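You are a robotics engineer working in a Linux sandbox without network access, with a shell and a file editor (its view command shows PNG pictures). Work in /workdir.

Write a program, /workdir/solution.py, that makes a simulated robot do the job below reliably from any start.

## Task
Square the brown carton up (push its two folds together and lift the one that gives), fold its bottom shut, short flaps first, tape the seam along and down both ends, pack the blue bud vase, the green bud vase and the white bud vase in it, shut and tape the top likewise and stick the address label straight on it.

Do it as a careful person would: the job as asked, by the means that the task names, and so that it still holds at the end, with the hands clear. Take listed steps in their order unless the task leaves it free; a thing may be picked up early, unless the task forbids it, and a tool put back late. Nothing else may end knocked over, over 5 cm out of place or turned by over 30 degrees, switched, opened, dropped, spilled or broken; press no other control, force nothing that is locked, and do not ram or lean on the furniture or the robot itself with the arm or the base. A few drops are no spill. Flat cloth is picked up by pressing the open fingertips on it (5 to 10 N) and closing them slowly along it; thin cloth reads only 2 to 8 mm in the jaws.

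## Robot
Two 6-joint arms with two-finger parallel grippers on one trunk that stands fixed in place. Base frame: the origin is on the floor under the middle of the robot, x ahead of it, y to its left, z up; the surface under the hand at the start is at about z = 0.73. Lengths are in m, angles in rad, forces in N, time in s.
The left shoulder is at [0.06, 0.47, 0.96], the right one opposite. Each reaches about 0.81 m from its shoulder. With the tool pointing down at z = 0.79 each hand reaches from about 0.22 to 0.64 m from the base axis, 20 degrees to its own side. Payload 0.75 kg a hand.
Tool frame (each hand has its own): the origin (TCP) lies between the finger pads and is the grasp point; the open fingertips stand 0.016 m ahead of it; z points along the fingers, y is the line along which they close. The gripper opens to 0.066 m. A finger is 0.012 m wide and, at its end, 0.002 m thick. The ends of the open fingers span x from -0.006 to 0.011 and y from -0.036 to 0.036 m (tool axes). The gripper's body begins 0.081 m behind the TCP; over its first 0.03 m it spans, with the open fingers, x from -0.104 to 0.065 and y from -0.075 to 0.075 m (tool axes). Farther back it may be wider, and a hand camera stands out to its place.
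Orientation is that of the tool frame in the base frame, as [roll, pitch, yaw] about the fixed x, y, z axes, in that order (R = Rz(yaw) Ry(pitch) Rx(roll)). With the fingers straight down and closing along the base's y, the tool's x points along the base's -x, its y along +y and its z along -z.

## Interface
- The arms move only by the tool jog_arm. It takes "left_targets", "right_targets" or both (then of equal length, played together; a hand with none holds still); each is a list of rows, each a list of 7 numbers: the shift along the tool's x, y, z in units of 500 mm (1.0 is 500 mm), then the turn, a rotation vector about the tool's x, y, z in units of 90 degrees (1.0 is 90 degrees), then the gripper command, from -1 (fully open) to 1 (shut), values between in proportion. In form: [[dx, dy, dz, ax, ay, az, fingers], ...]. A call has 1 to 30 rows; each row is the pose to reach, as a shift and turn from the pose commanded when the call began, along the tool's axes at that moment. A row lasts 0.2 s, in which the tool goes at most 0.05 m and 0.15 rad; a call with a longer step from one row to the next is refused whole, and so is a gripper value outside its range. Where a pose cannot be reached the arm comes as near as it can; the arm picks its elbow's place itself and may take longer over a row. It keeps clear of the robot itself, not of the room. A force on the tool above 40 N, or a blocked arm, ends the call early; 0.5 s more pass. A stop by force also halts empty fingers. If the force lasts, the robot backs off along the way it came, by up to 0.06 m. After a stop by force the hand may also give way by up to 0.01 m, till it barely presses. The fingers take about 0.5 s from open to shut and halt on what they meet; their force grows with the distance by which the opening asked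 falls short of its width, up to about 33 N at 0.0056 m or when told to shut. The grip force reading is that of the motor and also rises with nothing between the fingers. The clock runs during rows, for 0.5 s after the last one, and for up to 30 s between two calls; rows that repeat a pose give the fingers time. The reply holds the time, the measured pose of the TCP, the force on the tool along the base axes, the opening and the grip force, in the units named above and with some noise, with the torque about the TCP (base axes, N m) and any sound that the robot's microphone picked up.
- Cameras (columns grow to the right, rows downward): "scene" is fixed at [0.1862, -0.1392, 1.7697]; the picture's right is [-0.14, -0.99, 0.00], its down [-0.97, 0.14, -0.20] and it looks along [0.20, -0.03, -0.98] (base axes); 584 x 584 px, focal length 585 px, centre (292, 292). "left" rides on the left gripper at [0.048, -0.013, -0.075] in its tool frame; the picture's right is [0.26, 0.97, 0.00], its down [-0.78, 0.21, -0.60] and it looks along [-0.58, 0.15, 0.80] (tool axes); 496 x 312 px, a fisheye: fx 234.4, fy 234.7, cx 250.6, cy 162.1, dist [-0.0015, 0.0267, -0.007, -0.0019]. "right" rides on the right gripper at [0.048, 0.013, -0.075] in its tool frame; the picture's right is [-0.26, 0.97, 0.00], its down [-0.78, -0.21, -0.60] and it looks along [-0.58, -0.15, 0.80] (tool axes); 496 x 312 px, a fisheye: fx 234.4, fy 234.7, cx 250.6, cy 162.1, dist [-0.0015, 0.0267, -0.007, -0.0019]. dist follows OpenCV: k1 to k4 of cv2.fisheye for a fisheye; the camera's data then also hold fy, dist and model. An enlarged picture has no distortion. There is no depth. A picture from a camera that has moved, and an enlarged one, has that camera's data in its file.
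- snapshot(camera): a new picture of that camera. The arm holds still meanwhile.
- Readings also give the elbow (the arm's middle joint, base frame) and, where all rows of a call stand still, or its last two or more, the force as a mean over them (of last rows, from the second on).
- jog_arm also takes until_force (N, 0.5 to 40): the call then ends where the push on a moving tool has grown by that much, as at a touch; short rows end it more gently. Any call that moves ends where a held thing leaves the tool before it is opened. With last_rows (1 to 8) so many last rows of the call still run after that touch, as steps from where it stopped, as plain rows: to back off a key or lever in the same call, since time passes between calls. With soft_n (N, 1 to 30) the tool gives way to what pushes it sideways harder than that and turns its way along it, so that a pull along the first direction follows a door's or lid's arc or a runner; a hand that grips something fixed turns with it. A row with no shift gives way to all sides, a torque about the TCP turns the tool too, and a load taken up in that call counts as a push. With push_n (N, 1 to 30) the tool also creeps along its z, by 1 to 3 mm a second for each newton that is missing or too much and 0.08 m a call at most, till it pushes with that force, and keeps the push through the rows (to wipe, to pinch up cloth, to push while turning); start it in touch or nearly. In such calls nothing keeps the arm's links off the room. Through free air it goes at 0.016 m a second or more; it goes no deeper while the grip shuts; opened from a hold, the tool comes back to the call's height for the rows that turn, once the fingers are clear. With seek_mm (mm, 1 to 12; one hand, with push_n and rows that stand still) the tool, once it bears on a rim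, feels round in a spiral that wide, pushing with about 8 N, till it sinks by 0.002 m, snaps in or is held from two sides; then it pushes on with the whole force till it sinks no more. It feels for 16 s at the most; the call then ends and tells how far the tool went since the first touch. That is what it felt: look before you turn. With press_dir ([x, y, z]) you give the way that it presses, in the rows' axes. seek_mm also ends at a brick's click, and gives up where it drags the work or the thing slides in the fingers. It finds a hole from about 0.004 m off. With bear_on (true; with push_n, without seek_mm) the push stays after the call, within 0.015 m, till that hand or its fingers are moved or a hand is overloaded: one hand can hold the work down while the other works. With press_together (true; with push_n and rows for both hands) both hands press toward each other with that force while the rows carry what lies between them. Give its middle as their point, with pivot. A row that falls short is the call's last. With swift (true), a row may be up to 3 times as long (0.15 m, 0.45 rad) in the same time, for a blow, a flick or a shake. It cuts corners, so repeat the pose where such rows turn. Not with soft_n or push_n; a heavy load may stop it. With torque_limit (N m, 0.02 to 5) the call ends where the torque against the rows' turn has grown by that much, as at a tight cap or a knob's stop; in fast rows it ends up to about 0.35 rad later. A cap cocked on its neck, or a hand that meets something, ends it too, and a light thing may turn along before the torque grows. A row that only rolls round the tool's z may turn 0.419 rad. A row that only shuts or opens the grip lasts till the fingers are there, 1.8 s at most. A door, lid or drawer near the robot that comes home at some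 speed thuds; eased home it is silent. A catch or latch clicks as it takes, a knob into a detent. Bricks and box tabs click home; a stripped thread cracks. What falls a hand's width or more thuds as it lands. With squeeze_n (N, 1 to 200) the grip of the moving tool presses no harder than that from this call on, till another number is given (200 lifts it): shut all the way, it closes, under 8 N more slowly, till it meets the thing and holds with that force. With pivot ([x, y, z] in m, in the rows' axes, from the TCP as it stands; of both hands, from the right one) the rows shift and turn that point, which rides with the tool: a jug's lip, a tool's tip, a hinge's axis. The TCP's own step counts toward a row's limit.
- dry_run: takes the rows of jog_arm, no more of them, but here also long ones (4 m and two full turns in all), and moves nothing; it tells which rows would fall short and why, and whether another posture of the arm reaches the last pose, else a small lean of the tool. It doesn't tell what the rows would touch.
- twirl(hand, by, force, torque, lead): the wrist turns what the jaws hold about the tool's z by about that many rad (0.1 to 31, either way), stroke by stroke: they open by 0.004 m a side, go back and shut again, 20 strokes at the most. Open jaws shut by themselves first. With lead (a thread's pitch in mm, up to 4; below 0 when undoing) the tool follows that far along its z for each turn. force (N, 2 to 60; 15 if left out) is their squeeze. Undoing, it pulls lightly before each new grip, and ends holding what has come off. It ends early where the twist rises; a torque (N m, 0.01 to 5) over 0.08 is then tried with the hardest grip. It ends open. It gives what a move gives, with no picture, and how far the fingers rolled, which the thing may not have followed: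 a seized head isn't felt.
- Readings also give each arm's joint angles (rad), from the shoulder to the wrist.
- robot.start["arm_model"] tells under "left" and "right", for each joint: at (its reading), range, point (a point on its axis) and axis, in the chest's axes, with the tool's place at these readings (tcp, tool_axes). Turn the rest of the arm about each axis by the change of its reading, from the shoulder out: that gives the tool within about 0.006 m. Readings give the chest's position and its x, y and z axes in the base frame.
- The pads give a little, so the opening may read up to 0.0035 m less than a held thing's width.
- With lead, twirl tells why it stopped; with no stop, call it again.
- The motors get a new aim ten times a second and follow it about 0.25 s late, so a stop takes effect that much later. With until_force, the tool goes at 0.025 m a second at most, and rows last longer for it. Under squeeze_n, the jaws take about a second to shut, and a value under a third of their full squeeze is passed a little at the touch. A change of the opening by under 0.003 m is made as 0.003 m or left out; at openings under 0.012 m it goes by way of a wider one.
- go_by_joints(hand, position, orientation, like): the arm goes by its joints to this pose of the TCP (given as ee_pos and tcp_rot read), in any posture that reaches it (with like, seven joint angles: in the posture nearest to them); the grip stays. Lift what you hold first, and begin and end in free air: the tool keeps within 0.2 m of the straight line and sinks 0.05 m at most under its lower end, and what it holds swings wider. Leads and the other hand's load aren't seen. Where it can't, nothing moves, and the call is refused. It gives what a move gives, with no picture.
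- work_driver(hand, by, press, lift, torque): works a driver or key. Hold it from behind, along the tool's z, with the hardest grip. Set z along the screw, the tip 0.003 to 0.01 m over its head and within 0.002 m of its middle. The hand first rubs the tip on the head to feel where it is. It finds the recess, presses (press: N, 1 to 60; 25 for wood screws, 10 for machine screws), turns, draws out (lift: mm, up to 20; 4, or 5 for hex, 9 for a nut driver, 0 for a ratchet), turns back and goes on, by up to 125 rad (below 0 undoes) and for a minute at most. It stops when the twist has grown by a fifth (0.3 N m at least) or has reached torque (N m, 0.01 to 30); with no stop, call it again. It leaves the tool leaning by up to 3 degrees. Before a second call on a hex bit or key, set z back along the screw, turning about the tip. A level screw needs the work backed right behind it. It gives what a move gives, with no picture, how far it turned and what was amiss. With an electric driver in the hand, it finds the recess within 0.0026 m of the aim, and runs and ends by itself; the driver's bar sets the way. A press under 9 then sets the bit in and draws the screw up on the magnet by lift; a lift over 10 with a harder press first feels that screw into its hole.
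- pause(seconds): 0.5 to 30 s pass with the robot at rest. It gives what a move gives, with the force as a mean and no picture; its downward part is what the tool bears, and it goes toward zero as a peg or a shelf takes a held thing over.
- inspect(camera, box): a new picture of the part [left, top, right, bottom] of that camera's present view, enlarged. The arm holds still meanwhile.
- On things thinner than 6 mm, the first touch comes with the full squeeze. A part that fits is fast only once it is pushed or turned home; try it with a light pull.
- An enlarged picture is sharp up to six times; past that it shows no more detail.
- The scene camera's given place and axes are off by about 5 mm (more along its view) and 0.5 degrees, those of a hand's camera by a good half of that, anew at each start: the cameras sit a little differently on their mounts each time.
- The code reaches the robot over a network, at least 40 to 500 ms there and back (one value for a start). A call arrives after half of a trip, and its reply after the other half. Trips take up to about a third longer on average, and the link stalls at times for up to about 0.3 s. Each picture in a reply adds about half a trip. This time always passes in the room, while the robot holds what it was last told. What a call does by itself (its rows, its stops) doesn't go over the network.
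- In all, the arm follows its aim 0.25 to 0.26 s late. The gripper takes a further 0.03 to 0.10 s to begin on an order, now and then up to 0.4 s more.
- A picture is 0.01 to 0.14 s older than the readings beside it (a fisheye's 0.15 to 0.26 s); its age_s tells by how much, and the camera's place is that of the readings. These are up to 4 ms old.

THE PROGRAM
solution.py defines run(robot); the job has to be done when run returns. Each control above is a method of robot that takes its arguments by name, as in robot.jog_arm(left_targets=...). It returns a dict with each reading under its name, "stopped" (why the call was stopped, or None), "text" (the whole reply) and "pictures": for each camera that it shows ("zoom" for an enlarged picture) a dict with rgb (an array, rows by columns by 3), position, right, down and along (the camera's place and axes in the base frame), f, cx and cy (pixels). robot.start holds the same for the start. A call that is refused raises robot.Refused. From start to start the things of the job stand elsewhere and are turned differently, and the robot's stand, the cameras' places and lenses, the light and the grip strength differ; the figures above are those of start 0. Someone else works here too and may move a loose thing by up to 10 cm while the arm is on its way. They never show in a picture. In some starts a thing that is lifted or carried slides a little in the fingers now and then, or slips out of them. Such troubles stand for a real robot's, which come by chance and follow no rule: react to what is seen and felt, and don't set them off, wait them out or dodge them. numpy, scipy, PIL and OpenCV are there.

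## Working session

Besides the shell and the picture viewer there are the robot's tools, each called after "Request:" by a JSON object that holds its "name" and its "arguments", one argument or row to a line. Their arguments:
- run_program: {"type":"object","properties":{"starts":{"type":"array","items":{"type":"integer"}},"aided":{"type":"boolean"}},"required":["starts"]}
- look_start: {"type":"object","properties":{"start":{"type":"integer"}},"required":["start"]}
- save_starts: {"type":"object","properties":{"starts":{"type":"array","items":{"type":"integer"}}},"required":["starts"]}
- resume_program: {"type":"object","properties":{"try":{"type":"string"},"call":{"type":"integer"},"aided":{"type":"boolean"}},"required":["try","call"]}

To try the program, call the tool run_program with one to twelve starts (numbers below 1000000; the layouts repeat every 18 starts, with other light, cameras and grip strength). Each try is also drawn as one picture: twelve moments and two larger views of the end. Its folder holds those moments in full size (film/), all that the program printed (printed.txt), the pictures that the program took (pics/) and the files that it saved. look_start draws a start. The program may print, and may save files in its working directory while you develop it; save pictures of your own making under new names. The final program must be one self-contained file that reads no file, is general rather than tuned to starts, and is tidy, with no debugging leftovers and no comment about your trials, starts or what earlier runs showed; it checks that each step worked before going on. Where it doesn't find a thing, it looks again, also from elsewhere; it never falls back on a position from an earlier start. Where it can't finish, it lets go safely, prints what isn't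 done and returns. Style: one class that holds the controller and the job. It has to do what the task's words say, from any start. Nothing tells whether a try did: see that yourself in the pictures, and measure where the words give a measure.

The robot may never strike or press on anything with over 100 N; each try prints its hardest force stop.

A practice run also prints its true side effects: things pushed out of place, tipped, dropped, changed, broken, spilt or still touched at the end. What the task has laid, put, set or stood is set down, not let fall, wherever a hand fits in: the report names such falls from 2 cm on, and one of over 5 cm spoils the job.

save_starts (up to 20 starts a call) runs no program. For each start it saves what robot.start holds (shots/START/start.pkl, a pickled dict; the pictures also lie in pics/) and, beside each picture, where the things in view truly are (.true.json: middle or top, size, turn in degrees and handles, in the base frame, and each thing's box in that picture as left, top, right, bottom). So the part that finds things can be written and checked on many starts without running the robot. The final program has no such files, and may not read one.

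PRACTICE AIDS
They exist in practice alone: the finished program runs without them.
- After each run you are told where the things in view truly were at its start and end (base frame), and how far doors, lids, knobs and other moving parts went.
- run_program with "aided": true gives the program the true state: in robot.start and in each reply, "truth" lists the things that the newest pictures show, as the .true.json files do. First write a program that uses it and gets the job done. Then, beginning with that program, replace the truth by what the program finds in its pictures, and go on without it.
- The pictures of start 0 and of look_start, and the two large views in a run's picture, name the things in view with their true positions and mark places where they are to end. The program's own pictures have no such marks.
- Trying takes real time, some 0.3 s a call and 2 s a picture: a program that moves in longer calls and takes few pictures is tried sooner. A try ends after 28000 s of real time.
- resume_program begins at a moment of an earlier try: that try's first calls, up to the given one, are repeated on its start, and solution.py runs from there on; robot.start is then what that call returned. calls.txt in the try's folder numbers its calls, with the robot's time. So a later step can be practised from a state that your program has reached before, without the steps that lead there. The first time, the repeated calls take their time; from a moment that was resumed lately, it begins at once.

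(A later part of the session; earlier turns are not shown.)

```bash
cd /workdir; cat src/8_stages.py
```

```text
    # ------------------------------------------------------------ squaring the carton

    def survey(self):
        """Calibrates and finds all the things."""
        self.measure_flat(6)
        self.find_vases(COLOURS)
        self.find_label()
        self.park('left')
        self.find_gun()
        self.blocks.pop('unknown', None)
        self.board_home = self.board[:2]
        self.edge = min(np.vstack(flat_shape(self.tube[:3]) + board_shape(self.board))[:, 0].min(), 0.295)

    def make_room(self):
        """Where the vases crowd the carton, slides their board a little to the left; never out of its place."""
        def left_to_go():
            return BOARD_SLIDE - norm(self.board[:2] - self.board_home)

        flat = skewed(self.tube, FLAT_SKEW)[:3]
        margin = plan_squaring(flat, self.obstacles(['carton']))[1]
        if left_to_go() < 0.01 or margin > 0.018:
            return
        vases = [block for colour in COLOURS for block in self.blocks[colour]]
        push, gained = plan_push(flat, self.board, left_to_go(), self.obstacles(('carton', 'board', *COLOURS)), vases)
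        self.note('room', margin, push, gained)  # dev
        allowance = 0.01
        for _ in range(2 if gained > margin + 0.002 else 0):
            way = pushing_way(self.board, push[0], left_to_go() - allowance, *push[1:])
            heading = self.board[2]
            self.reach('right', way, WIDE)
            self.settle(0.015, right=way[1])
            self.settle(0.01, right=way[2])
            self.glide(0.005, right=way[3])
            self.glide(0.01, right=way[4:])
            self.park('right')
            self.find_vases(COLOURS)
            self.park('left')
            self.board[2] = heading + wrap(2 * (self.board[2] - heading)) / 2
            self.note('slid', self.board[:2] - self.board_home, (self.board[2] - heading) / DEG)  # dev
            if left_to_go() < 0.005 or abs(self.board[2] - heading) > 15 * DEG:
                return
            allowance = max(allowance - left_to_go(), -0.005)

    def drag_flat(self):
        """Slides the flat carton to where both hands have room to square it."""
        for tries in range(6):
            flat, blocks = skewed(self.tube, FLAT_SKEW)[:3], self.obstacles(['carton'])
            site, margin = plan_squaring(flat, blocks)
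            self.note('margin', min(squaring_margins(flat, flat, blocks)), margin)  # dev
            if min(squaring_margins(flat, flat, blocks)) > min(margin - 0.003 - 0.0015 * tries, 0.015):
                return
            top = 2 * HALF_W * np.sin(self.tube[3])
            self.reach('right', [dragging(flat, top + 0.065), dragging(flat, 0), dragging(site, 0)], WIDE)
            self.settle(0.015, right=dragging(flat, top + 0.03))
            if self.lies_still():
                self.settle(0.01, right=dragging(flat, top + 0.015))
                self.glide(0.004, right=[dragging(flat, 0.0095), (dragging(flat, 0.0095), -6 * Z)])
                self.glide(0.009, right=dragging_way(flat, site))
                self.glide(0.01, right=[dragging(site, 0.0095), dragging(site, top + 0.06)])
                self.note_tube(skewed(site, self.tube[3]))
            self.measure_tube()
            self.note('dragged', flat * [1000, 1000, 1 / DEG], site * [1000, 1000, 1 / DEG], (self.tube[:3] - site) * [1000, 1000, 1 / DEG])  # dev
        raise Trouble('the flat carton could not be brought within reach')

    def open_carton(self):
        """Pushes the two folds together, lifts the right one and bends the carton past square, as it springs back."""
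        G, skew, blocks = floor_frame(self.tube), min(self.tube[3] / DEG, 86), self.obstacles(['carton'])
        roll = max((-90, 90), key=lambda each: leeway('left', backstop_way(G, each), 0, blocks))
        left, right = G, G

        def hands(stop, lift):
            return dict(left=left @ backstop(roll, *stop), right=right @ lifter(*lift))

        def arc(*span):
            angles = np.maximum(np.linspace(*span), skew)
            return dict(left=carry(left, [holding(roll, a) for a in angles]),
                        right=carry(right, [(raising(a), raising_push(a)) for a in angles]))

        def tips():
            return tip_of(self.at('left'), 0.002), tip_of(self.at('right'), 0.002, -WIDE / 2)

        self.reach('left', backstop_way(G, roll), 0)
        self.reach('right', [G @ T for T in [lifter(0.242, 0.1)] + OPENING_POSES], WIDE)
        self.settle(0.015, **hands((-0.112, 0.04), (0.242, 0.04)))
        if not self.lies_still():
            raise Trouble('the flat carton has been moved')
        self.settle(0.015, **hands((-0.112, 0.015), (0.242, 0.015)))
        self.glide(0.005, **hands((-0.112, -0.004), (0.242, -0.001)))
        left, right = (level(*G[:2, 3], tip[2], self.tube[2]) for tip in tips())
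        u, _, height = tip_of(raising(skew), 0.002, -WIDE / 2)
        self.settle(0.01, **hands((-0.115, 0.03), (u + 0.027, height + 0.02)))
        self.settle(0.005, **hands((-0.113, 0.015), (u + 0.022, height + 0.01)))
        self.settle(0.004, **hands((-0.109, 0.0035), (u + 0.012, height + 0.001)))
        self.glide(0.004, **hands((-0.1015, 0.002), (u, height)))
        self.note('touch', apply(inverse(left), tips()[0]), apply(inverse(right), tips()[1]))  # dev
        self.lifted = True
        self.glide(0.004, **arc(2, 2, 1))
        self.glide(0.006, **arc(4, 36, 9))
        self.note('36', apply(inverse(left), tips()[0]), apply(inverse(right), tips()[1]), norm(np.subtract(*tips())))  # dev
        if skew < 30 and abs(norm(np.subtract(*tips())) - 0.315) > 0.009:
            self.glide(0.006, **arc(32, 2, 6))
            self.glide(0.01, **hands((-0.112, 0.004), (0.242, 0.01)))
            raise Trouble('the fold did not give')
        self.glide(0.01, **arc(42, 90, 11))
        self.note_tube(skewed(self.tube, np.pi / 2))
        self.glide(right=carry(right, [(T, raising_push(90)) for T in (raising(90, 87), bending(90))]))
        away = (-0.113, 0.035, 46), (-0.13, 0.11, 50), (-0.26, 0.17)
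        self.glide(0.02, left=[left @ backstop(roll, *spot) for spot in away])
        self.glide(0.01, right=carry(right, [(bending(a), raising_push(a)) for a in range(95, 136, 5)]))
        self.wait(25)
        easing = [(right @ bending(a), -Z * (a - 85) / 6) for a in range(130, 89, -5)]
        self.glide(0.01, right=easing + [right @ bending(90, 0.05)])

    def pinch_flap(self, side):
        self.fingers(side, 0)
        self.note('pinch', self.opening[side])  # dev
        if not 0.0012 < self.opening[side] < 0.01:
            self.fingers(side, WIDE)
            raise Trouble('the flap is not in the fingers')

    def stand_carton(self):
        """Takes the lying carton by the upper flap on the robot's side and stands it on its other end."""
        def merit(hold):
            way = standing_way(self.tube, standing(self.site, self.upright), *hold)
            return (min(leeway('right', filled(way), 0, self.obstacles(['carton'])), 0.025) - 0.0002 * abs(hold[1])
                    + min(leeway('right', way[:4], WIDE, self.blocks['robot']), 0.036) - 0.0004 * hold[2])

        hold = max(itertools.product((-90, 90), (0, 10, -10, 18, -18), (30, 38)), key=merit)
        self.note('hold', hold)  # dev
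        way = standing_way(self.tube, standing(self.site, self.upright), *hold)
        self.reach('right', way, WIDE)
        if not self.lies_still():
            raise Trouble('the lying carton has been moved')
        self.settle(right=way[1])
        self.glide(0.012, right=way[2:4])
        self.pinch_flap('right')
        self.glide(0.02, right=way[4:7])
        self.fingers('right', 0.033)
        self.note_box(self.site, 0, 0)
        self.glide(right=way[7])

    # ------------------------------------------------------------ shutting the flaps

    def bring(self, waypoints, opening=0):
        """Brings both hands to the start of their ways in the carton's frame, coming from above. Gives that frame."""
        frame = standing(self.box, self.upright)
        for side, way in waypoints.items():
            self.reach(side, [above(side, frame @ split(way[0])[0], 0.06)] + carry(frame, way), opening)
        self.settle(0.02, **{side: above(side, frame @ split(way[0])[0], 0.03) for side, way in waypoints.items()})
        frame = self.follow_box()
        self.settle(0.01, **{side: carry(frame, [split(way[0])[0]]) for side, way in waypoints.items()})
        return frame

    def both(self, frame, step, waypoint, *spans):
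        """Glides both hands through a waypoint function's values for each of the arguments in spans."""
        self.glide(step, **{side: carry(frame, [waypoint(side, *np.atleast_1d(each)) for each in spans])
                            for side in SIDES})

    def lift_off(self, *sides, height=0.07):
        self.glide(**{side: shifted(self.goal(side), height * Z) for side in sides or SIDES})

    def spread_flaps(self):
        """Bends the long flaps outward, since the short ones cannot pass them where they lean in."""
        leans = {'left': self.box[4 + BACK] / DEG, 'right': self.box[4 + FRONT] / DEG}
        frame = self.bring({side: [spreading(side, leans[side] + 18), spreading(side, -28)] for side in SIDES},
                           STRADDLE)
        self.glide(0.006, **{side: carry(frame, [spreading(side, leans[side])]) for side in SIDES})
        self.both(frame, 0.006, spreading, -14, -28)
        self.rep('spread')  # dev
        self.wait(6)
        self.both(frame, 0.008, spreading, -14, 9)
        self.lift_off()
        self.note_box(self.box, 0, -7)

    def tuck(self, frame, flap):
        """Bends a short flap far down with one finger; the other, outside the wall, keeps the carton from sliding."""
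        self.glide(grips={'right': TUCKING}, right=carry(frame, [tucking(flap, 0.07, -0.055)]))
        self.settle(0.01, right=carry(frame, [tucking(flap, 0.067, -0.035)]))
        self.glide(0.006, right=carry(frame, [tucking(flap, 0.066, 0, 3), tucking(flap, 0.066, 0.008, 5)]))
        self.glide(0.005, {'right': 0.04}, right=carry(frame, [tucking(flap, 0.066, 0.033, 7, 0.04)]))
        self.rep('tuck')  # dev
        self.wait(20)
        self.glide(0.006, {'right': 0.06}, right=carry(frame, [tucking(flap, 0.054, 0.012, 2, 0.06)]))
        self.glide(0.015, right=carry(frame, [tucking(flap, 0.054, -0.055, 0, 0.06)]))

    def fold_short_flaps(self):
        """Folds both short flaps in together, then bends each far down, so that it springs back only to level."""
        frame = self.bring({side: WORK_POSES[side][side == 'left'] for side in SIDES})
        self.both(frame, 0.008, folding_short, *np.linspace(0, 103, 12))
        self.rep('short')  # dev
        self.wait(4)
        self.glide(0.01, right=carry(frame, [folding_short('right', a)[0] for a in (85, 70, 55, 40)]))
        self.tuck(frame, FAR)
        self.glide(0.01, left=carry(frame, [folding_short('left', a)[0] for a in (85, 70, 55, 40)]))
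        self.glide(left=shifted(self.goal('left'), frame[:3, :3] @ [0.1, -0.03, 0.05]))
        self.tuck(self.follow_box([70, self.box[4 + FRONT] / DEG, 86, self.box[4 + BACK] / DEG]), NEAR)
        self.lift_off('right')
        self.note_box(self.box, 88, -5)

    def fold_long_flaps(self):
        """Folds both long flaps in together and leaves the left hand holding them down."""
        start = min(self.box[4 + FRONT], self.box[4 + BACK], 0) / DEG
        frame = self.bring({side: [folding_long(side, start, 0.015), folding_long(side, 90)] for side in SIDES})
        self.both(frame, 0.008, folding_long, *np.linspace(start, 90, 11))
        self.rep('long')  # dev
        self.wait(6)
        self.glide(left=carry(frame, [holding_down(0, 0, 8), holding_down(0, -10, 8)]))
        self.glide(0.004, {'left': TWO_TIPS}, left=carry(frame, [holding_down(TWO_TIPS, -10, 8)]))
        self.glide(left=carry(frame, [holding_down(TWO_TIPS, 0, 10)]))
        self.rep('two')  # dev
        self.glide(left=carry(frame, [holding_down(TWO_TIPS, 0, 18)]),
                   right=carry(frame, [folding_long('right', 90)[0]]))
        self.glide(right=shifted(self.goal('right'), frame[:3, :3] @ [0, 0.05, 0.07]))
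        self.rep('held')  # dev
        self.note_box(self.box, 90, 90)

    # ------------------------------------------------------------ taping

    def hold_gun(self, grasp, name='gun'):
        self.hold('right', name, GUN_MASS, GUN_CENTRE, GUN_POINTS, grasp)

    @property
    def grasp(self):
        return self.load['right'].grasp

    def gun_way(self, place, grasp):
        """Postures from above the lying gun down to its handle. The hand may come askew, for its wrist's sake."""
        ways = []
        for skew in np.array([0, 4, -4, 8, -8]) * DEG:
            T = gun_frame(place) @ grasp
            T[:3, :3] = spin(2, skew) @ T[:3, :3]
            qs = easiest('right', [raised(T, height) for height in (0.12, 0.08, 0.04, 0)])
            ways += [] if qs is None else [(min(ease(qs), 0.1) - 0.2 * abs(skew), qs)]
        if not ways:
            raise Trouble('the tape gun is out of reach')
        return max(ways, key=lambda way: way[0])[1]

    def gun_lies_still(self):
        view, shape = self.true(self.snapshot('right')), partial(gun_shape, flipped=self.flipped)
        _, share, hits = refine(view, 'red', shape, self.gun, [0.005, 0.005, 0.03], (0.008, 0.004))
        self.note('gun near', share, hits)  # dev
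        return share > 0.5 - 0.15 * self.flipped and hits > 8

    def lies_badly(self):
        """Whether a fallen gun lies the wrong way up, or so that the hand has no room for its working grasp."""
        way = [raised(gun_frame(self.gun) @ GUN_GRASP, height) for height in (0.12, 0.06, 0)]
        strayed = norm((self.gun - self.gun_home) * [1, 1, 0.1]) > 0.04
        return self.flipped or strayed and leeway('right', way, GUN_OPENING, self.obstacles(['gun'])) < 0.005

    def hang_gun(self):
        """Lifts a fallen gun by the end of its handle, so that it turns in the fingers and hangs nose down."""
        def margins(hold):
            yield 0.03 - 0.0002 * (88 - hold[0])
            yield leeway('right', filled(hanging_way(self.gun, self.flipped, *hold)), WIDE, blocks)
            yield leeway('right', laying_way(self.gun_home, hold[1]), 0, blocks) + 0.01

        self.find_gun()
        blocks = self.obstacles(['gun'])
        hold, margin = best_of(itertools.product((88, 74, 60), (0, 180)), margins)
        self.note('hang', hold, margin)  # dev
        if margin < -0.02:
            raise Trouble('the tape gun is out of reach')
        way = hanging_way(self.gun, self.flipped, *hold)
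        self.reach('right', way, WIDE)
        self.settle(0.015, right=way[1])
        if not self.gun_lies_still():
            raise Trouble('the tape gun has been moved')
        self.settle(0.01, right=way[2])
        self.fingers('right', 0)
        self.hold_gun(on_handle(0, hold[1]), 'hanging gun')
        self.glide(0.012, right=way[3:])
< truncated lines 272-447 >
...),
                     (ROLLER_OUT + 0.02, height + 0.004, 40))
        hop = (-0.053, 0), (-0.053, 0.015), (-0.028, 0.015), (-0.028, 0)
        self.glide(0.008, left=carry(frame, [holding_aside(*spot) for spot in hop]))
        self.glide(left=carry(frame, [holding_aside(-0.028, 0, 17), holding_aside(-0.028, 0, 17, 2)]))
        self.rep('in')  # dev
        self.end_tape()
        self.rep('ended')  # dev
        self.glide(left=carry(frame, [holding_aside(-0.028), holding_aside(-0.03, 0.02), holding_aside(-0.15, 0.08)]))
        self.glide(right=carry(frame, [gun_at(0.12, 0.06, 70, 0.03) @ self.grasp]))
        self.measure_grasp()

    # ------------------------------------------------------------ moving the standing carton

    def clamp(self, y, z, site):
        """Clamps the carton by its end walls and slides it to a site. Gives its frame there."""
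        frame = self.bring({side: [clamping(side, y, z, 0.014), clamping(side, y, z)] for side in SIDES})
        self.both(frame, 0.004, clamping, (y, z), (y, z, 0, CLAMP))
        frames = [standing(place, self.upright) for place in np.linspace(self.box[:3], site, 6)]
        self.glide(0.008, **{side: [carry(each, [clamping(side, y, z, 0, CLAMP)])[0] for each in frames]
                             for side in SIDES})
        self.box[:3] = site
        self.note_carton(box_shape(self.box, self.upright), self.box)
        return frames[-1]

    def tow(self):
        """Draws the carton to its site by a long flap, with whichever hand reaches it best."""
        def margins(hold):
            yield 0.02 - 0.0002 * abs(hold[3]) if abs(self.box[4 + hold[1]]) < 25 * DEG else -1
            yield leeway(hold[0], towing_way(self.box, self.site, self.upright, *hold[1:]), WIDE,
                         self.obstacles(['carton']))

        (side, *hold), margin = best_of(itertools.product(SIDES, (FRONT, BACK), (-90, 90), (0, 18, -18)), margins)
        self.note('tow', side, hold, margin)  # dev
        if margin > -0.005:
            way = towing_way(self.box, self.site, self.upright, *hold)
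            self.reach(side, way, WIDE)
            self.settle(0.012, **{side: way[1]})
            self.pinch_flap(side)
            self.glide(0.01, **{side: way[2:-1]})
            self.fingers(side, 0.033)
            self.glide(**{side: way[-1]})
            self.box[:3] = self.site
            self.find_box()

    def strayed(self, distance, degrees):
        return norm(self.box[:2] - self.site[:2]) > distance or abs(self.box[2] - self.site[2]) > degrees * DEG

    def place_box(self):
        """Measures the standing carton and brings it back to its site. Open at both ends, it is too weak to clamp."""
        self.find_box()
        stiff = self.upright or min(self.box[4 + NEAR], self.box[4 + FAR]) > 70 * DEG
        if self.strayed(0.04, 15) or self.strayed(0.015, 7) and not stiff:
            self.tow()
        if self.strayed(0.012, 5) and stiff:
            z = 0.005 if self.upright else -0.022
            self.both(self.clamp(0, z, self.site), 0.012, clamping, (0, z), (0, z, 0.02), (0, z + 0.1, 0.025))
            self.find_box()

    def lay_down(self):
        """Lifts the carton by two spots near its front wall, so that it turns between them onto its back wall."""
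        frame = self.clamp(0.037, -0.005, self.site)
        up, down = ((0.037, -0.005), (0.032, 0.034), (0.012, 0.049)), ((0, 0.037), (-0.021, 0.027), (-0.021, 0.005))
        self.both(frame, 0.005, clamping, *[(y, z, 0, LIFTING_CLAMP) for y, z in up])
        self.wait(5)
        self.both(frame, 0.005, clamping, *[(y, z, 0, LIFTING_CLAMP) for y, z in down])
        self.both(frame, 0.005, clamping, (-0.027, -0.004, 0, LIFTING_CLAMP), (-0.027, -0.004))
        self.both(frame, 0.008, clamping, (-0.027, 0, 0.02), (-0.02, 0.08, 0.025))
        self.upright = True
        self.note_tube(laid(self.site))

    # ------------------------------------------------------------ packing

    def look_at_vase(self, side, colour):
        """Measures a vase with the camera of the hand that is about to take it."""
        foot = vase_below(*self.true(self.snapshot(side)), self.vases[colour])
        if foot is None:
            raise Trouble(f'the {colour} vase has been moved')
        self.note('vase', colour, (foot - self.vases[colour]) * 1000)  # dev
        self.note_vase(colour, foot)

    def sits_deep(self, side):
        """Whether the hand's camera sees the held vase well between the fingers and not out toward their tips."""
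        view = self.true(self.snapshot(side))[0]
        frame = self.at(side) @ inverse(self.load[side].grasp)
        foot = vase_below(view, frame[:3, 3])
        self.note('seat', None if foot is None else 1000 * apply(inverse(frame), foot), self.opening[side])  # dev
        return foot is None or apply(inverse(frame), foot)[0] > -0.005

    def take_vase(self, side, colour, heading, pitch):
        """Lifts a vase a little by its neck, and takes it anew if it sits badly."""
        def hand(back):
            return vase_frame(self.vases[colour], heading) @ on_neck(pitch, back)

        self.reach(side, [hand(0.06), hand(0)], NECK_OPENING)
        self.look_at_vase(side, colour)
        for tries in range(3):
            self.settle(0.012, **{side: hand(0.027)})
            self.look_at_vase(side, colour)
            self.settle(0.006, **{side: [hand(0.018), shifted(hand(0), -0.0015 * tries * toward(heading))]})
            self.fingers(side, 0, 20)
            self.note('neck', self.opening[side])  # dev
            self.hold(side, colour, 0.1, 0.03 * Z, VASE_POINTS, on_neck(pitch))
            self.glide(0.01, **{side: [raised(hand(0), up) for up in (0.002, 0.005, 0.035)]})
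            self.check_vase(side)
            if self.sits_deep(side) or tries == 2:
                return
            self.glide(0.004, **{side: raised(hand(0), 0.002)})
            self.let_go(side, NECK_OPENING)
            self.note_vase(colour, self.vases[colour])

    def check_vase(self, side):
        if not 0.016 < self.opening[side] < 0.026:
            self.let_go(side, NECK_OPENING)
            raise Trouble('a vase is not in the fingers')

    def set_vase_down(self, side, foot):
        colour, grasp = self.load[side].name, self.load[side].grasp
        pitch = -np.arcsin(grasp[2, 2]) / DEG
        down = vase_frame(foot, best_hold(side, foot, (pitch,), self.obstacles())[0][0]) @ grasp
        self.reach(side, [raised(down, 0.035), down])
        self.check_vase(side)
        self.settle(0.01, **{side: raised(down, 0.012)})
        self.glide(0.004, **{side: raised(down, -0.002)})
        self.let_go(side, NECK_OPENING)
        self.lift_off(side)
        self.note_vase(colour, foot)

    def relay(self, colour, pitches):
        """Has the left hand bring a vase within the right one's reach."""
        foot, blocks = self.vases[colour], self.obstacles([colour])
        (heading, pitch), _ = best_hold('left', foot, (80, 70, 60), blocks)
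        spot, margin = plan_relay(pitch, pitches, self.blocks['board'][0], self.edge, blocks)
        self.note('relay', spot, margin)  # dev
        if margin < 0:
            raise Trouble(f'there is no room to hand the {colour} vase on')
        self.take_vase('left', colour, heading, pitch)
        self.set_vase_down('left', spot)
        self.park('left')

    def pack_vase(self, colour):
        slot = SLOTS[COLOURS.index(colour)]
        (heading, pitch), margin = best_hold('right', self.vases[colour], slot[2], self.obstacles([colour]))
        if margin < 0.01:
            self.relay(colour, slot[2])
            (heading, pitch), _ = best_hold('right', self.vases[colour], slot[2], self.obstacles([colour]))
        self.take_vase('right', colour, heading, pitch)

        def way(skew):
            return [standing(self.box, True) @ T @ on_neck(pitch) for T in packing_way(slot, skew)]

        skew = max((0, -5, 5, -10, 10),
                   key=lambda each: min(ease(easiest('right', way(each))), 0.15) - 0.002 * abs(each))
        self.reach('right', way(skew))
        self.check_vase('right')
        self.follow_box()
        self.settle(0.012, right=way(skew)[1:3])
        self.glide(0.005, right=way(skew)[3:])
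        self.rep('down')  # dev
        self.let_go('right', 0.036)
        inward = -0.01 * np.sign(slot[0][0]) * toward(self.box[2])
        self.glide(0.01, right=[raised(way(skew)[-1], 0.02), shifted(way(skew)[2], inward)])
        self.lift_off('right', height=0.08)

    def is_packed(self, colour):
        """Looks down into the carton for a patch of a vase's glaze."""
        frame = standing(self.box, True)
        spots = apply(frame, grid(np.arange(-0.08, 0.081, 0.005), np.arange(-0.045, 0.046, 0.005), [0]))
        for view in self.tour('right', frame[:3, 3], 0.27, 3, (65, 80, 95, 110), cone=16):
            view = self.true(view)[0]
            glaze = np.nan_to_num(sample(view['maps'][colour], project(view, spots[:, None] + 0.014 * RING)))
            self.note('packed', colour, [round(float(np.nan_to_num(sample(view['maps'][c], project(view, spots[:, None] + 0.014 * RING))).mean(axis=1).max()), 2) for c in COLOURS])  # dev
            if glaze.mean(axis=1).max() > 0.65:
                return True
        return False

    # ------------------------------------------------------------ the label

    def label_hold(self):
        """The skew with which the left hand takes the label and the pitch with which it lays it on."""
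        def margins(hold):
            yield 0.0236 - 0.0001 * sum(hold)
            peeling = carry(level(*self.label[:2], LABEL_Z, self.label[2]), peeling_way(hold[0]))
            yield leeway('left', peeling, LABEL_OPENING, self.obstacles(['feeder']) + [TABLE_BLOCK])
            sticking = carry(standing(self.box, True) @ LABEL_PLACE, sticking_way(*hold))
            yield leeway('left', sticking, 0, self.obstacles(['carton']))

        return best_of(itertools.product((0, 15, 30, 45), (36, 48)), margins)[0]

    def take_label(self):
        """Pinches the end that stands out from the feeder and peels the label off."""
        self.find_label()
        self.peeling = self.label_hold()
        way = [level(*self.label[:2], LABEL_Z, self.label[2]) @ T for T in peeling_way(self.peeling[0])]
        self.reach('left', way, LABEL_OPENING)
        views = self.true(self.snapshot('left'), self.zoom([*self.label[:2], LABEL_Z], 0.12))
        now, share, _ = refine(views, 'paper', label_shape, self.label, [0.01, 0.01, 0.05], (0.01, 0.005, 0.003))
        self.note('label near', self.peeling, (now - self.label) * [1000, 1000, 1 / DEG], share)  # dev
        if share < 0.25 or norm(now[:2] - self.label[:2]) > 0.007:
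            raise Trouble('the label has been moved')
        self.settle(0.01, left=way[1])
        self.glide(0.002, {'left': 0}, left=way[2])
        self.fingers('left', 0)
        self.glide(0.006, left=way[3:])
        corners = held_label_shape([LABEL_HALF[0], 0, 0, 35 * DEG, 0])[0]
        self.hold('left', 'label', 0, 0 * Z, corners, on_label(self.peeling[0], 28, 35))

    def put_label_back(self):
        way = [level(*self.label[:2], LABEL_Z, self.label[2]) @ T for T in peeling_way(self.peeling[0])[::-1]]
        self.reach('left', way)
        self.glide(0.006, left=way[1:4])
        self.let_go('left', LABEL_OPENING)
        self.glide(0.006, left=way[4:])
        self.park('left')

    def aim_label(self, place, lean):
        """Where to bring the label that hangs over its place, given how the cameras see it sit in the fingers."""
        def fit(views):
            found, share, _ = refine(views, 'paper', held_label_shape, guess, [0.01, 0.01, 0.1, 0.1, 0.003],
                                     (0.015, 0.008, 0.004, 0.003))
            self.note('label', (found - guess) * [1000, 1000, 1 / DEG, 1 / DEG, 1000], share)  # dev
            return found if share > 0.4 else None

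        end = apply(place, LABEL_HALF * X)
        found = guess = [*end[:2], bearing(place[:3, 0]), lean * DEG, end[2] + 0.01]
        with suppress(*[Trouble] * self.retrying):
            tour = self.tour('right', end, 0.2, 3, (50, 65), unit(place[:3, 0] + Z))
            found = self.search('the held label', end, 0.12, tour, fit)
        return level(*end, guess[2]) @ inverse(level(*found[:2], end[2], found[2])) @ place

    def lay_label(self):
        """Lays the label down on the carton and has the right hand pin it while the left one lets go."""
        skew, pitch = self.peeling
        self.reach('left', carry(standing(self.box, True) @ LABEL_PLACE, sticking_way(skew, pitch)))
        place = self.follow_box() @ LABEL_PLACE
        self.settle(0.01, left=place @ on_label(skew, pitch, pitch + 7, 0, 0.01))
        way = self.aim_label(place, pitch + 7) @ np.array(sticking_way(skew, pitch))
        self.reach('right', carry(place, [pressing(0.13, 0, 0.06), pressing(-0.04, 0)]), 0)
        self.settle(0.02, right=place @ pressing(0.04, 0, 0.05)[0])
        self.settle(0.004, left=raised(way[1], 0.01))
        self.glide(0.004, left=list(way[1:5]))
        self.press(place, [(0.036, 0), (0.01, 0)])
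        self.glide(0.01, right=carry(place, [pressing(0.01, 0, 0.006), pressing(0.01, 0), pressing(0.01, 0, 0, 7)]))
        self.let_go('left', 0.008)
        self.glide(0.004, left=way[5])
        self.glide(left=raised(shifted(way[5], -0.04 * way[5][:3, 2]), 0.04))
        self.glide(0.01, right=carry(place, [pressing(0.01, 0), pressing(0.01, 0, 0.03)]))
        self.park('left')

    def smooth_label(self):
        place = standing(self.box, True) @ LABEL_PLACE
        if norm(tip_of(self.goal('right')) - place[:3, 3]) > 0.05:
            self.reach('right', carry(place, [pressing(0, 0, 0.04), pressing(-0.04, 0), pressing(0.04, 0)]), 0)
        self.press(place, itertools.product((-0.024, -0.043, 0, 0.022, 0.043), (0, -0.021, 0.021)))
        self.lift_off('right')

    def label_turn(self):
        """By how much the label on the carton is turned from the seam; None if it is not seen there."""
        place = standing(self.box, True) @ LABEL_PLACE
        views = [*self.tour('left', place[:3, 3], 0.25, 1, (55, 70), cone=40)]
        self.park()
        views.append(self.zoom(place[:3, 3], 0.14))
        shape, guess = partial(label_shape, height=place[2, 3]), [*place[:2, 3], self.box[2]]
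        start, score = seek(self.true(*views), 'paper', shape, guess, 0.025, np.arange(-20, 21, 4) * DEG, 0.003)
        found, share, _ = refine(self.true(*views), 'paper', shape, start, [0.02, 0.02, 0.1], (0.004, 0.003))
        self.note('label on', (found - guess) * [1000, 1000, 1 / DEG], score, share)  # dev
        return abs(found[2] - self.box[2]) if score > 0.18 and share > 0.4 else None

    def press(self, frame, spots):
        for x, y in spots:
            down = [pressing(x, y, 0.012), pressing(x, y), pressing(x, y, 0, 7)]
            self.glide(0.012, right=carry(frame, down + down[::-1]))
```

```bash
cd /workdir; sed -n 270,452p src/8_stages.py
```

```text
        self.hold_gun(on_handle(0, hold[1]), 'hanging gun')
        self.glide(0.012, right=way[3:])

    def lay_gun(self):
        """Lays the hanging gun down in its place, red side up."""
        way = laying_way(self.gun_home, 180 * (self.grasp[1, 1] < 0))
        self.reach('right', way)
        self.glide(0.01, right=way[1:])
        self.let_go('right', GUN_OPENING)
        self.lift_off('right', height=0.1)
        self.fallen, self.blocks['gun'] = apply(gun_frame(self.gun_home), GUN_HUB), gun_blocks(self.gun_home)

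    def take_gun(self):
        for _ in range(4):
            self.find_gun()
            if self.gun_home is not None and self.lies_badly():
                self.hang_gun()
                self.lay_gun()
                continue
            qs = self.gun_way(self.gun, GUN_GRASP)
            self.travel('right', qs[0], GUN_OPENING)
            self.note('gun q', qs[0], qs[-1], ease(qs))  # dev
            self.settle(0.02, right=forward('right', qs[2]))
            if self.gun_lies_still():
                break
            self.glide(right=forward('right', qs[0]))
        else:
            raise Trouble('the tape gun does not lie ready to be taken')
        self.settle(0.01, right=forward('right', qs[3]))
        self.fingers('right', 0)
        self.note('handle', self.opening['right'], self.robot.last['right_grasp_force'])  # dev
        self.hold_gun(GUN_GRASP)
        self.gun_home = self.gun if self.gun_home is None else self.gun_home
        self.glide(0.012, right=forward('right', qs[0]))
        self.measure_grasp([0.01])

    def put_gun(self):
        """Lays the gun back. Where it has tipped in the fingers, its nose lands first and the table tips it back."""
        qs = self.gun_way(self.gun_home, pose(self.grasp[:3, 3], GUN_GRASP[:3, :3]))
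        high, near, _, down = forward('right', qs)
        self.travel('right', qs[0])
        self.settle(0.02, right=near)
        self.glide(0.005, right=[down, (down, -3 * Z)])
        self.rep('laid')  # dev
        self.glide(right=raised(down, max(self.at('right')[2, 3] - down[2, 3] - 0.003, 0)))
        self.let_go('right', GUN_OPENING)
        self.gun, self.gun_home, self.blocks['gun'] = self.gun_home, None, gun_blocks(self.gun_home)
        self.glide(right=high)

    def measure_grasp(self, slides=(0.002, 0.01)):
        """Finds with the hand's camera how the gun sits in the fingers, where it turns more readily than it slides."""
        view, hand, within = self.true(self.snapshot('right')), self.at('right'), inverse(self.grasp)
        fits = [refine(view, 'red', lambda p: placed(hand @ twist(p) @ within, GUN_RED), np.zeros(6),
                       [slide, 0.002, slide, 0.04, 0.2, 0.12], (0.02, 0.012, 0.006, 0.003)) for slide in slides]
        slip, share, _ = max(fits, key=lambda fit: fit[1] + 0.08 * (fit is fits[0]))
        self.note('slip', slip[:3] * 1000, slip[3:] / DEG, [round(fit[1], 2) for fit in fits])  # dev
        if share < 0.5 or not 0.017 < self.opening['right'] < 0.028:
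            raise Trouble('the tape gun is not in the fingers as it should be')
        self.hold_gun(self.grasp @ inverse(twist(slip)))

    def run_gun(self, step, *spots):
        """Leads the roller through spots: x, height and the handle's angle, then the push along the seam and down."""
        frame, self.heard = standing(self.box, self.upright), []
        waypoints = [(gun_at(*spot[:3]) @ self.grasp, np.array([spot[3], 0, -spot[4]]) if spot[3:] else NO_PUSH)
                     for spot in spots]
        self.glide(step, right=carry(frame, waypoints))
        self.note('gun', np.array(spots[-1]), (inverse(frame) @ self.at('right') @ inverse(self.grasp))[:3, 3] - LONG_H * Z, self.heard)  # dev
        return ' '.join(self.heard)

    def dab(self, end, degrees, heights):
        """Dabs the roller on an end wall, harder at each of the heights, till the roll is heard to unwind.

        It does so briskly, as the gun would yield in the fingers to a slow push. Gives what was heard."""
        for k, height in enumerate(heights):
            clear = (end * (ROLLER_OUT + 0.024), height, degrees)
            self.run_gun(0.012, clear)
            pressed = (end * (ROLLER_OUT - min(0.004 + 0.003 * k, 0.014)), height, degrees, -end * 4.5, 0)
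            heard = self.run_gun(0.045, pressed, pressed, clear)
            self.measure_grasp()
            if 'rip' in heard:
                return heard
        return ''

    def start_tape(self):
        """Sticks the tape's end on the far wall and takes the roller up over the edge.

        Where the end has caught too low and the tape snaps on its way up, it is torn off and started higher."""
        clear, frame = -ROLLER_OUT - 0.024, standing(self.box, self.upright)
        lean = next((degrees for degrees in range(124, 108, -2) if far_elbow(frame, degrees, self.grasp) > 0.95), 108)
        self.note('lean', lean, far_elbow(frame, lean, self.grasp))  # dev
        self.glide(left=(self.goal('left'), -23 * Z))
        for higher in (0, 0.003, 0.008):
            self.run_gun(0.02, (clear, 0, min(lean, 115)))
            if not self.dab(-1, min(lean, 120), np.add(LEG_STARTS, higher)):
                raise Trouble('the tape did not stick to the wall')
            if 'snap' not in self.dab(-1, lean, LEG_TOPS):
                break
            self.run_gun(0.012, (clear - 0.02, 0.075, 105))
        self.glide(left=(self.goal('left'), -18 * Z))
        self.run_gun(0.008, (clear + 0.008, ROLLER_UP + 0.013, 110), (-0.09, ROLLER_UP + 0.011, 88),
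                     (-0.09, ROLLER_UP + 0.003, 85))

    def roll_tape(self, height, stretch):
        """Rolls lightly along the top and presses at each place. Gives the roller's height there, as it was felt."""
        for x, degrees in stretch:
            for force in (6, 8, 10):
                back = (force - 6) / np.tan(degrees * DEG)
                heard = self.run_gun(0.008, (x, height, degrees, 2, 3), (x, height, degrees, -back, force))
                roller = inverse(standing(self.box, self.upright)) @ self.at('right') @ inverse(self.grasp)
                height = np.clip(roller[2, 3] - LONG_H + 0.0005, ROLLER_UP - 0.009, ROLLER_UP + 0.009)
                heard += self.run_gun(0.008, (x, height, degrees, 2, 3))
                if 'snap' in heard:
                    raise Trouble('the tape has torn')
                if 'rip' in heard:
                    break
        return height

    def end_tape(self):
        """Sticks the tape down the near wall and tears it off."""
        self.dab(1, 23, LEG_TOPS)
        self.dab(1, 25, [LEG_MIDDLE])
        self.dab(1, 28, LEG_ENDS)
        self.run_gun(0.012, (0.19, 0.0365, 45))

    def tape_shows(self, view, spots):
        """For spots in a row on the carton's middle line, whether it is redder there than on either side."""
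        view, frame = self.true(view)[0], standing(self.box, self.upright)
        strips = spots[:, None] + np.linspace(-0.004, 0.004, 5)[:, None] * unit(spots[1] - spots[0])

        def redness(y, half):
            patches = strips[:, :, None] + np.linspace(y - half, y + half, 9)[:, None] * Y
            colours = colours_at(view, apply(frame, patches.reshape(-1, 3)))
            return np.log(np.median(colours.reshape(len(spots), -1, 3), axis=1)) @ [1, -1, 0]

        self.note('redder', np.round(100 * (redness(0, 0.016) - np.maximum(redness(-0.042, 0.008), redness(0.042, 0.008)))))  # dev
        return redness(0, 0.016) - np.maximum(redness(-0.042, 0.008), redness(0.042, 0.008)) > 0.035

    def tape_covers(self, views, spots):
        """Whether each spot shows tape in one view or another, since glare may bleach it in any of them."""
        return any(map(np.all, itertools.accumulate((self.tape_shows(view, spots) for view in views), np.logical_or)))

    def seam_is_taped(self):
        top = standing(self.box, self.upright)[:3, 3]
        self.park()
        views = itertools.chain([self.zoom(top, 0.16)], self.tour('right', top, 0.36, 2, (40, 50, 60)))
        taped = self.tape_covers(views, grid(np.linspace(-0.09, 0.09, 19), [0], [LONG_H]))
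        self.park()
        return taped

    def end_is_taped(self, side):
        """Looks with a hand at the end wall on its side."""
        frame = standing(self.box, self.upright)
        leg = grid([-SIGN[side] * (HALF_L + CARD)], [0], LONG_H - np.array([0.011, 0.02, 0.029]))
        views = self.tour(side, apply(frame, leg[1]), 0.2, 3, (55, 70, 85, 100), -SIGN[side] * frame[:3, 0])
        views = self.legs(views, frame, side)  # dev
        taped = self.tape_covers(views, leg)
        self.park(side)
        return taped

    def tape_is_on(self):
        return self.seam_is_taped() and all(map(self.end_is_taped, SIDES))

    def tape_seam(self):
        """Runs the gun up the far wall, along the seam and down the near wall, while the left hand holds the carton."""
        frame = self.follow_box()
        self.reach('right', [frame @ T @ self.grasp for T in TAPE_WAY])
        self.measure_grasp()
        self.start_tape()
        height = self.roll_tape(ROLLER_UP - 0.001, [(-0.09, 85), (-0.05, 85), (-0.01, 85)])
        self.measure_grasp()
        self.glide(left=carry(frame, [holding_down(TWO_TIPS, 0, 0, 0.025)]))
        self.glide(0.02, {'left': 0.016}, left=carry(frame, [holding_aside(-0.053, 0.025)]))
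        self.glide(0.008, left=carry(frame, [holding_aside(-0.053), holding_aside(-0.053, 0, 12)]))
        self.rep('aside')  # dev
        height = self.roll_tape(height, [(0.023, 82), (0.057, 69), (0.09, 57)])
        self.run_gun(0.008, *[(0.097, height, 55, *push) for push in ((2, 3), (0, 6), (0, 6), (2, 3))])
        self.measure_grasp()
        self.run_gun(0.006, (0.097, height, 55, 2, 3), (0.1, height + 0.008, 50),
                     (ROLLER_OUT + 0.02, height + 0.004, 40))
        hop = (-0.053, 0), (-0.053, 0.015), (-0.028, 0.015), (-0.028, 0)
        self.glide(0.008, left=carry(frame, [holding_aside(*spot) for spot in hop]))
        self.glide(left=carry(frame, [holding_aside(-0.028, 0, 17), holding_aside(-0.028, 0, 17, 2)]))
        self.rep('in')  # dev
```

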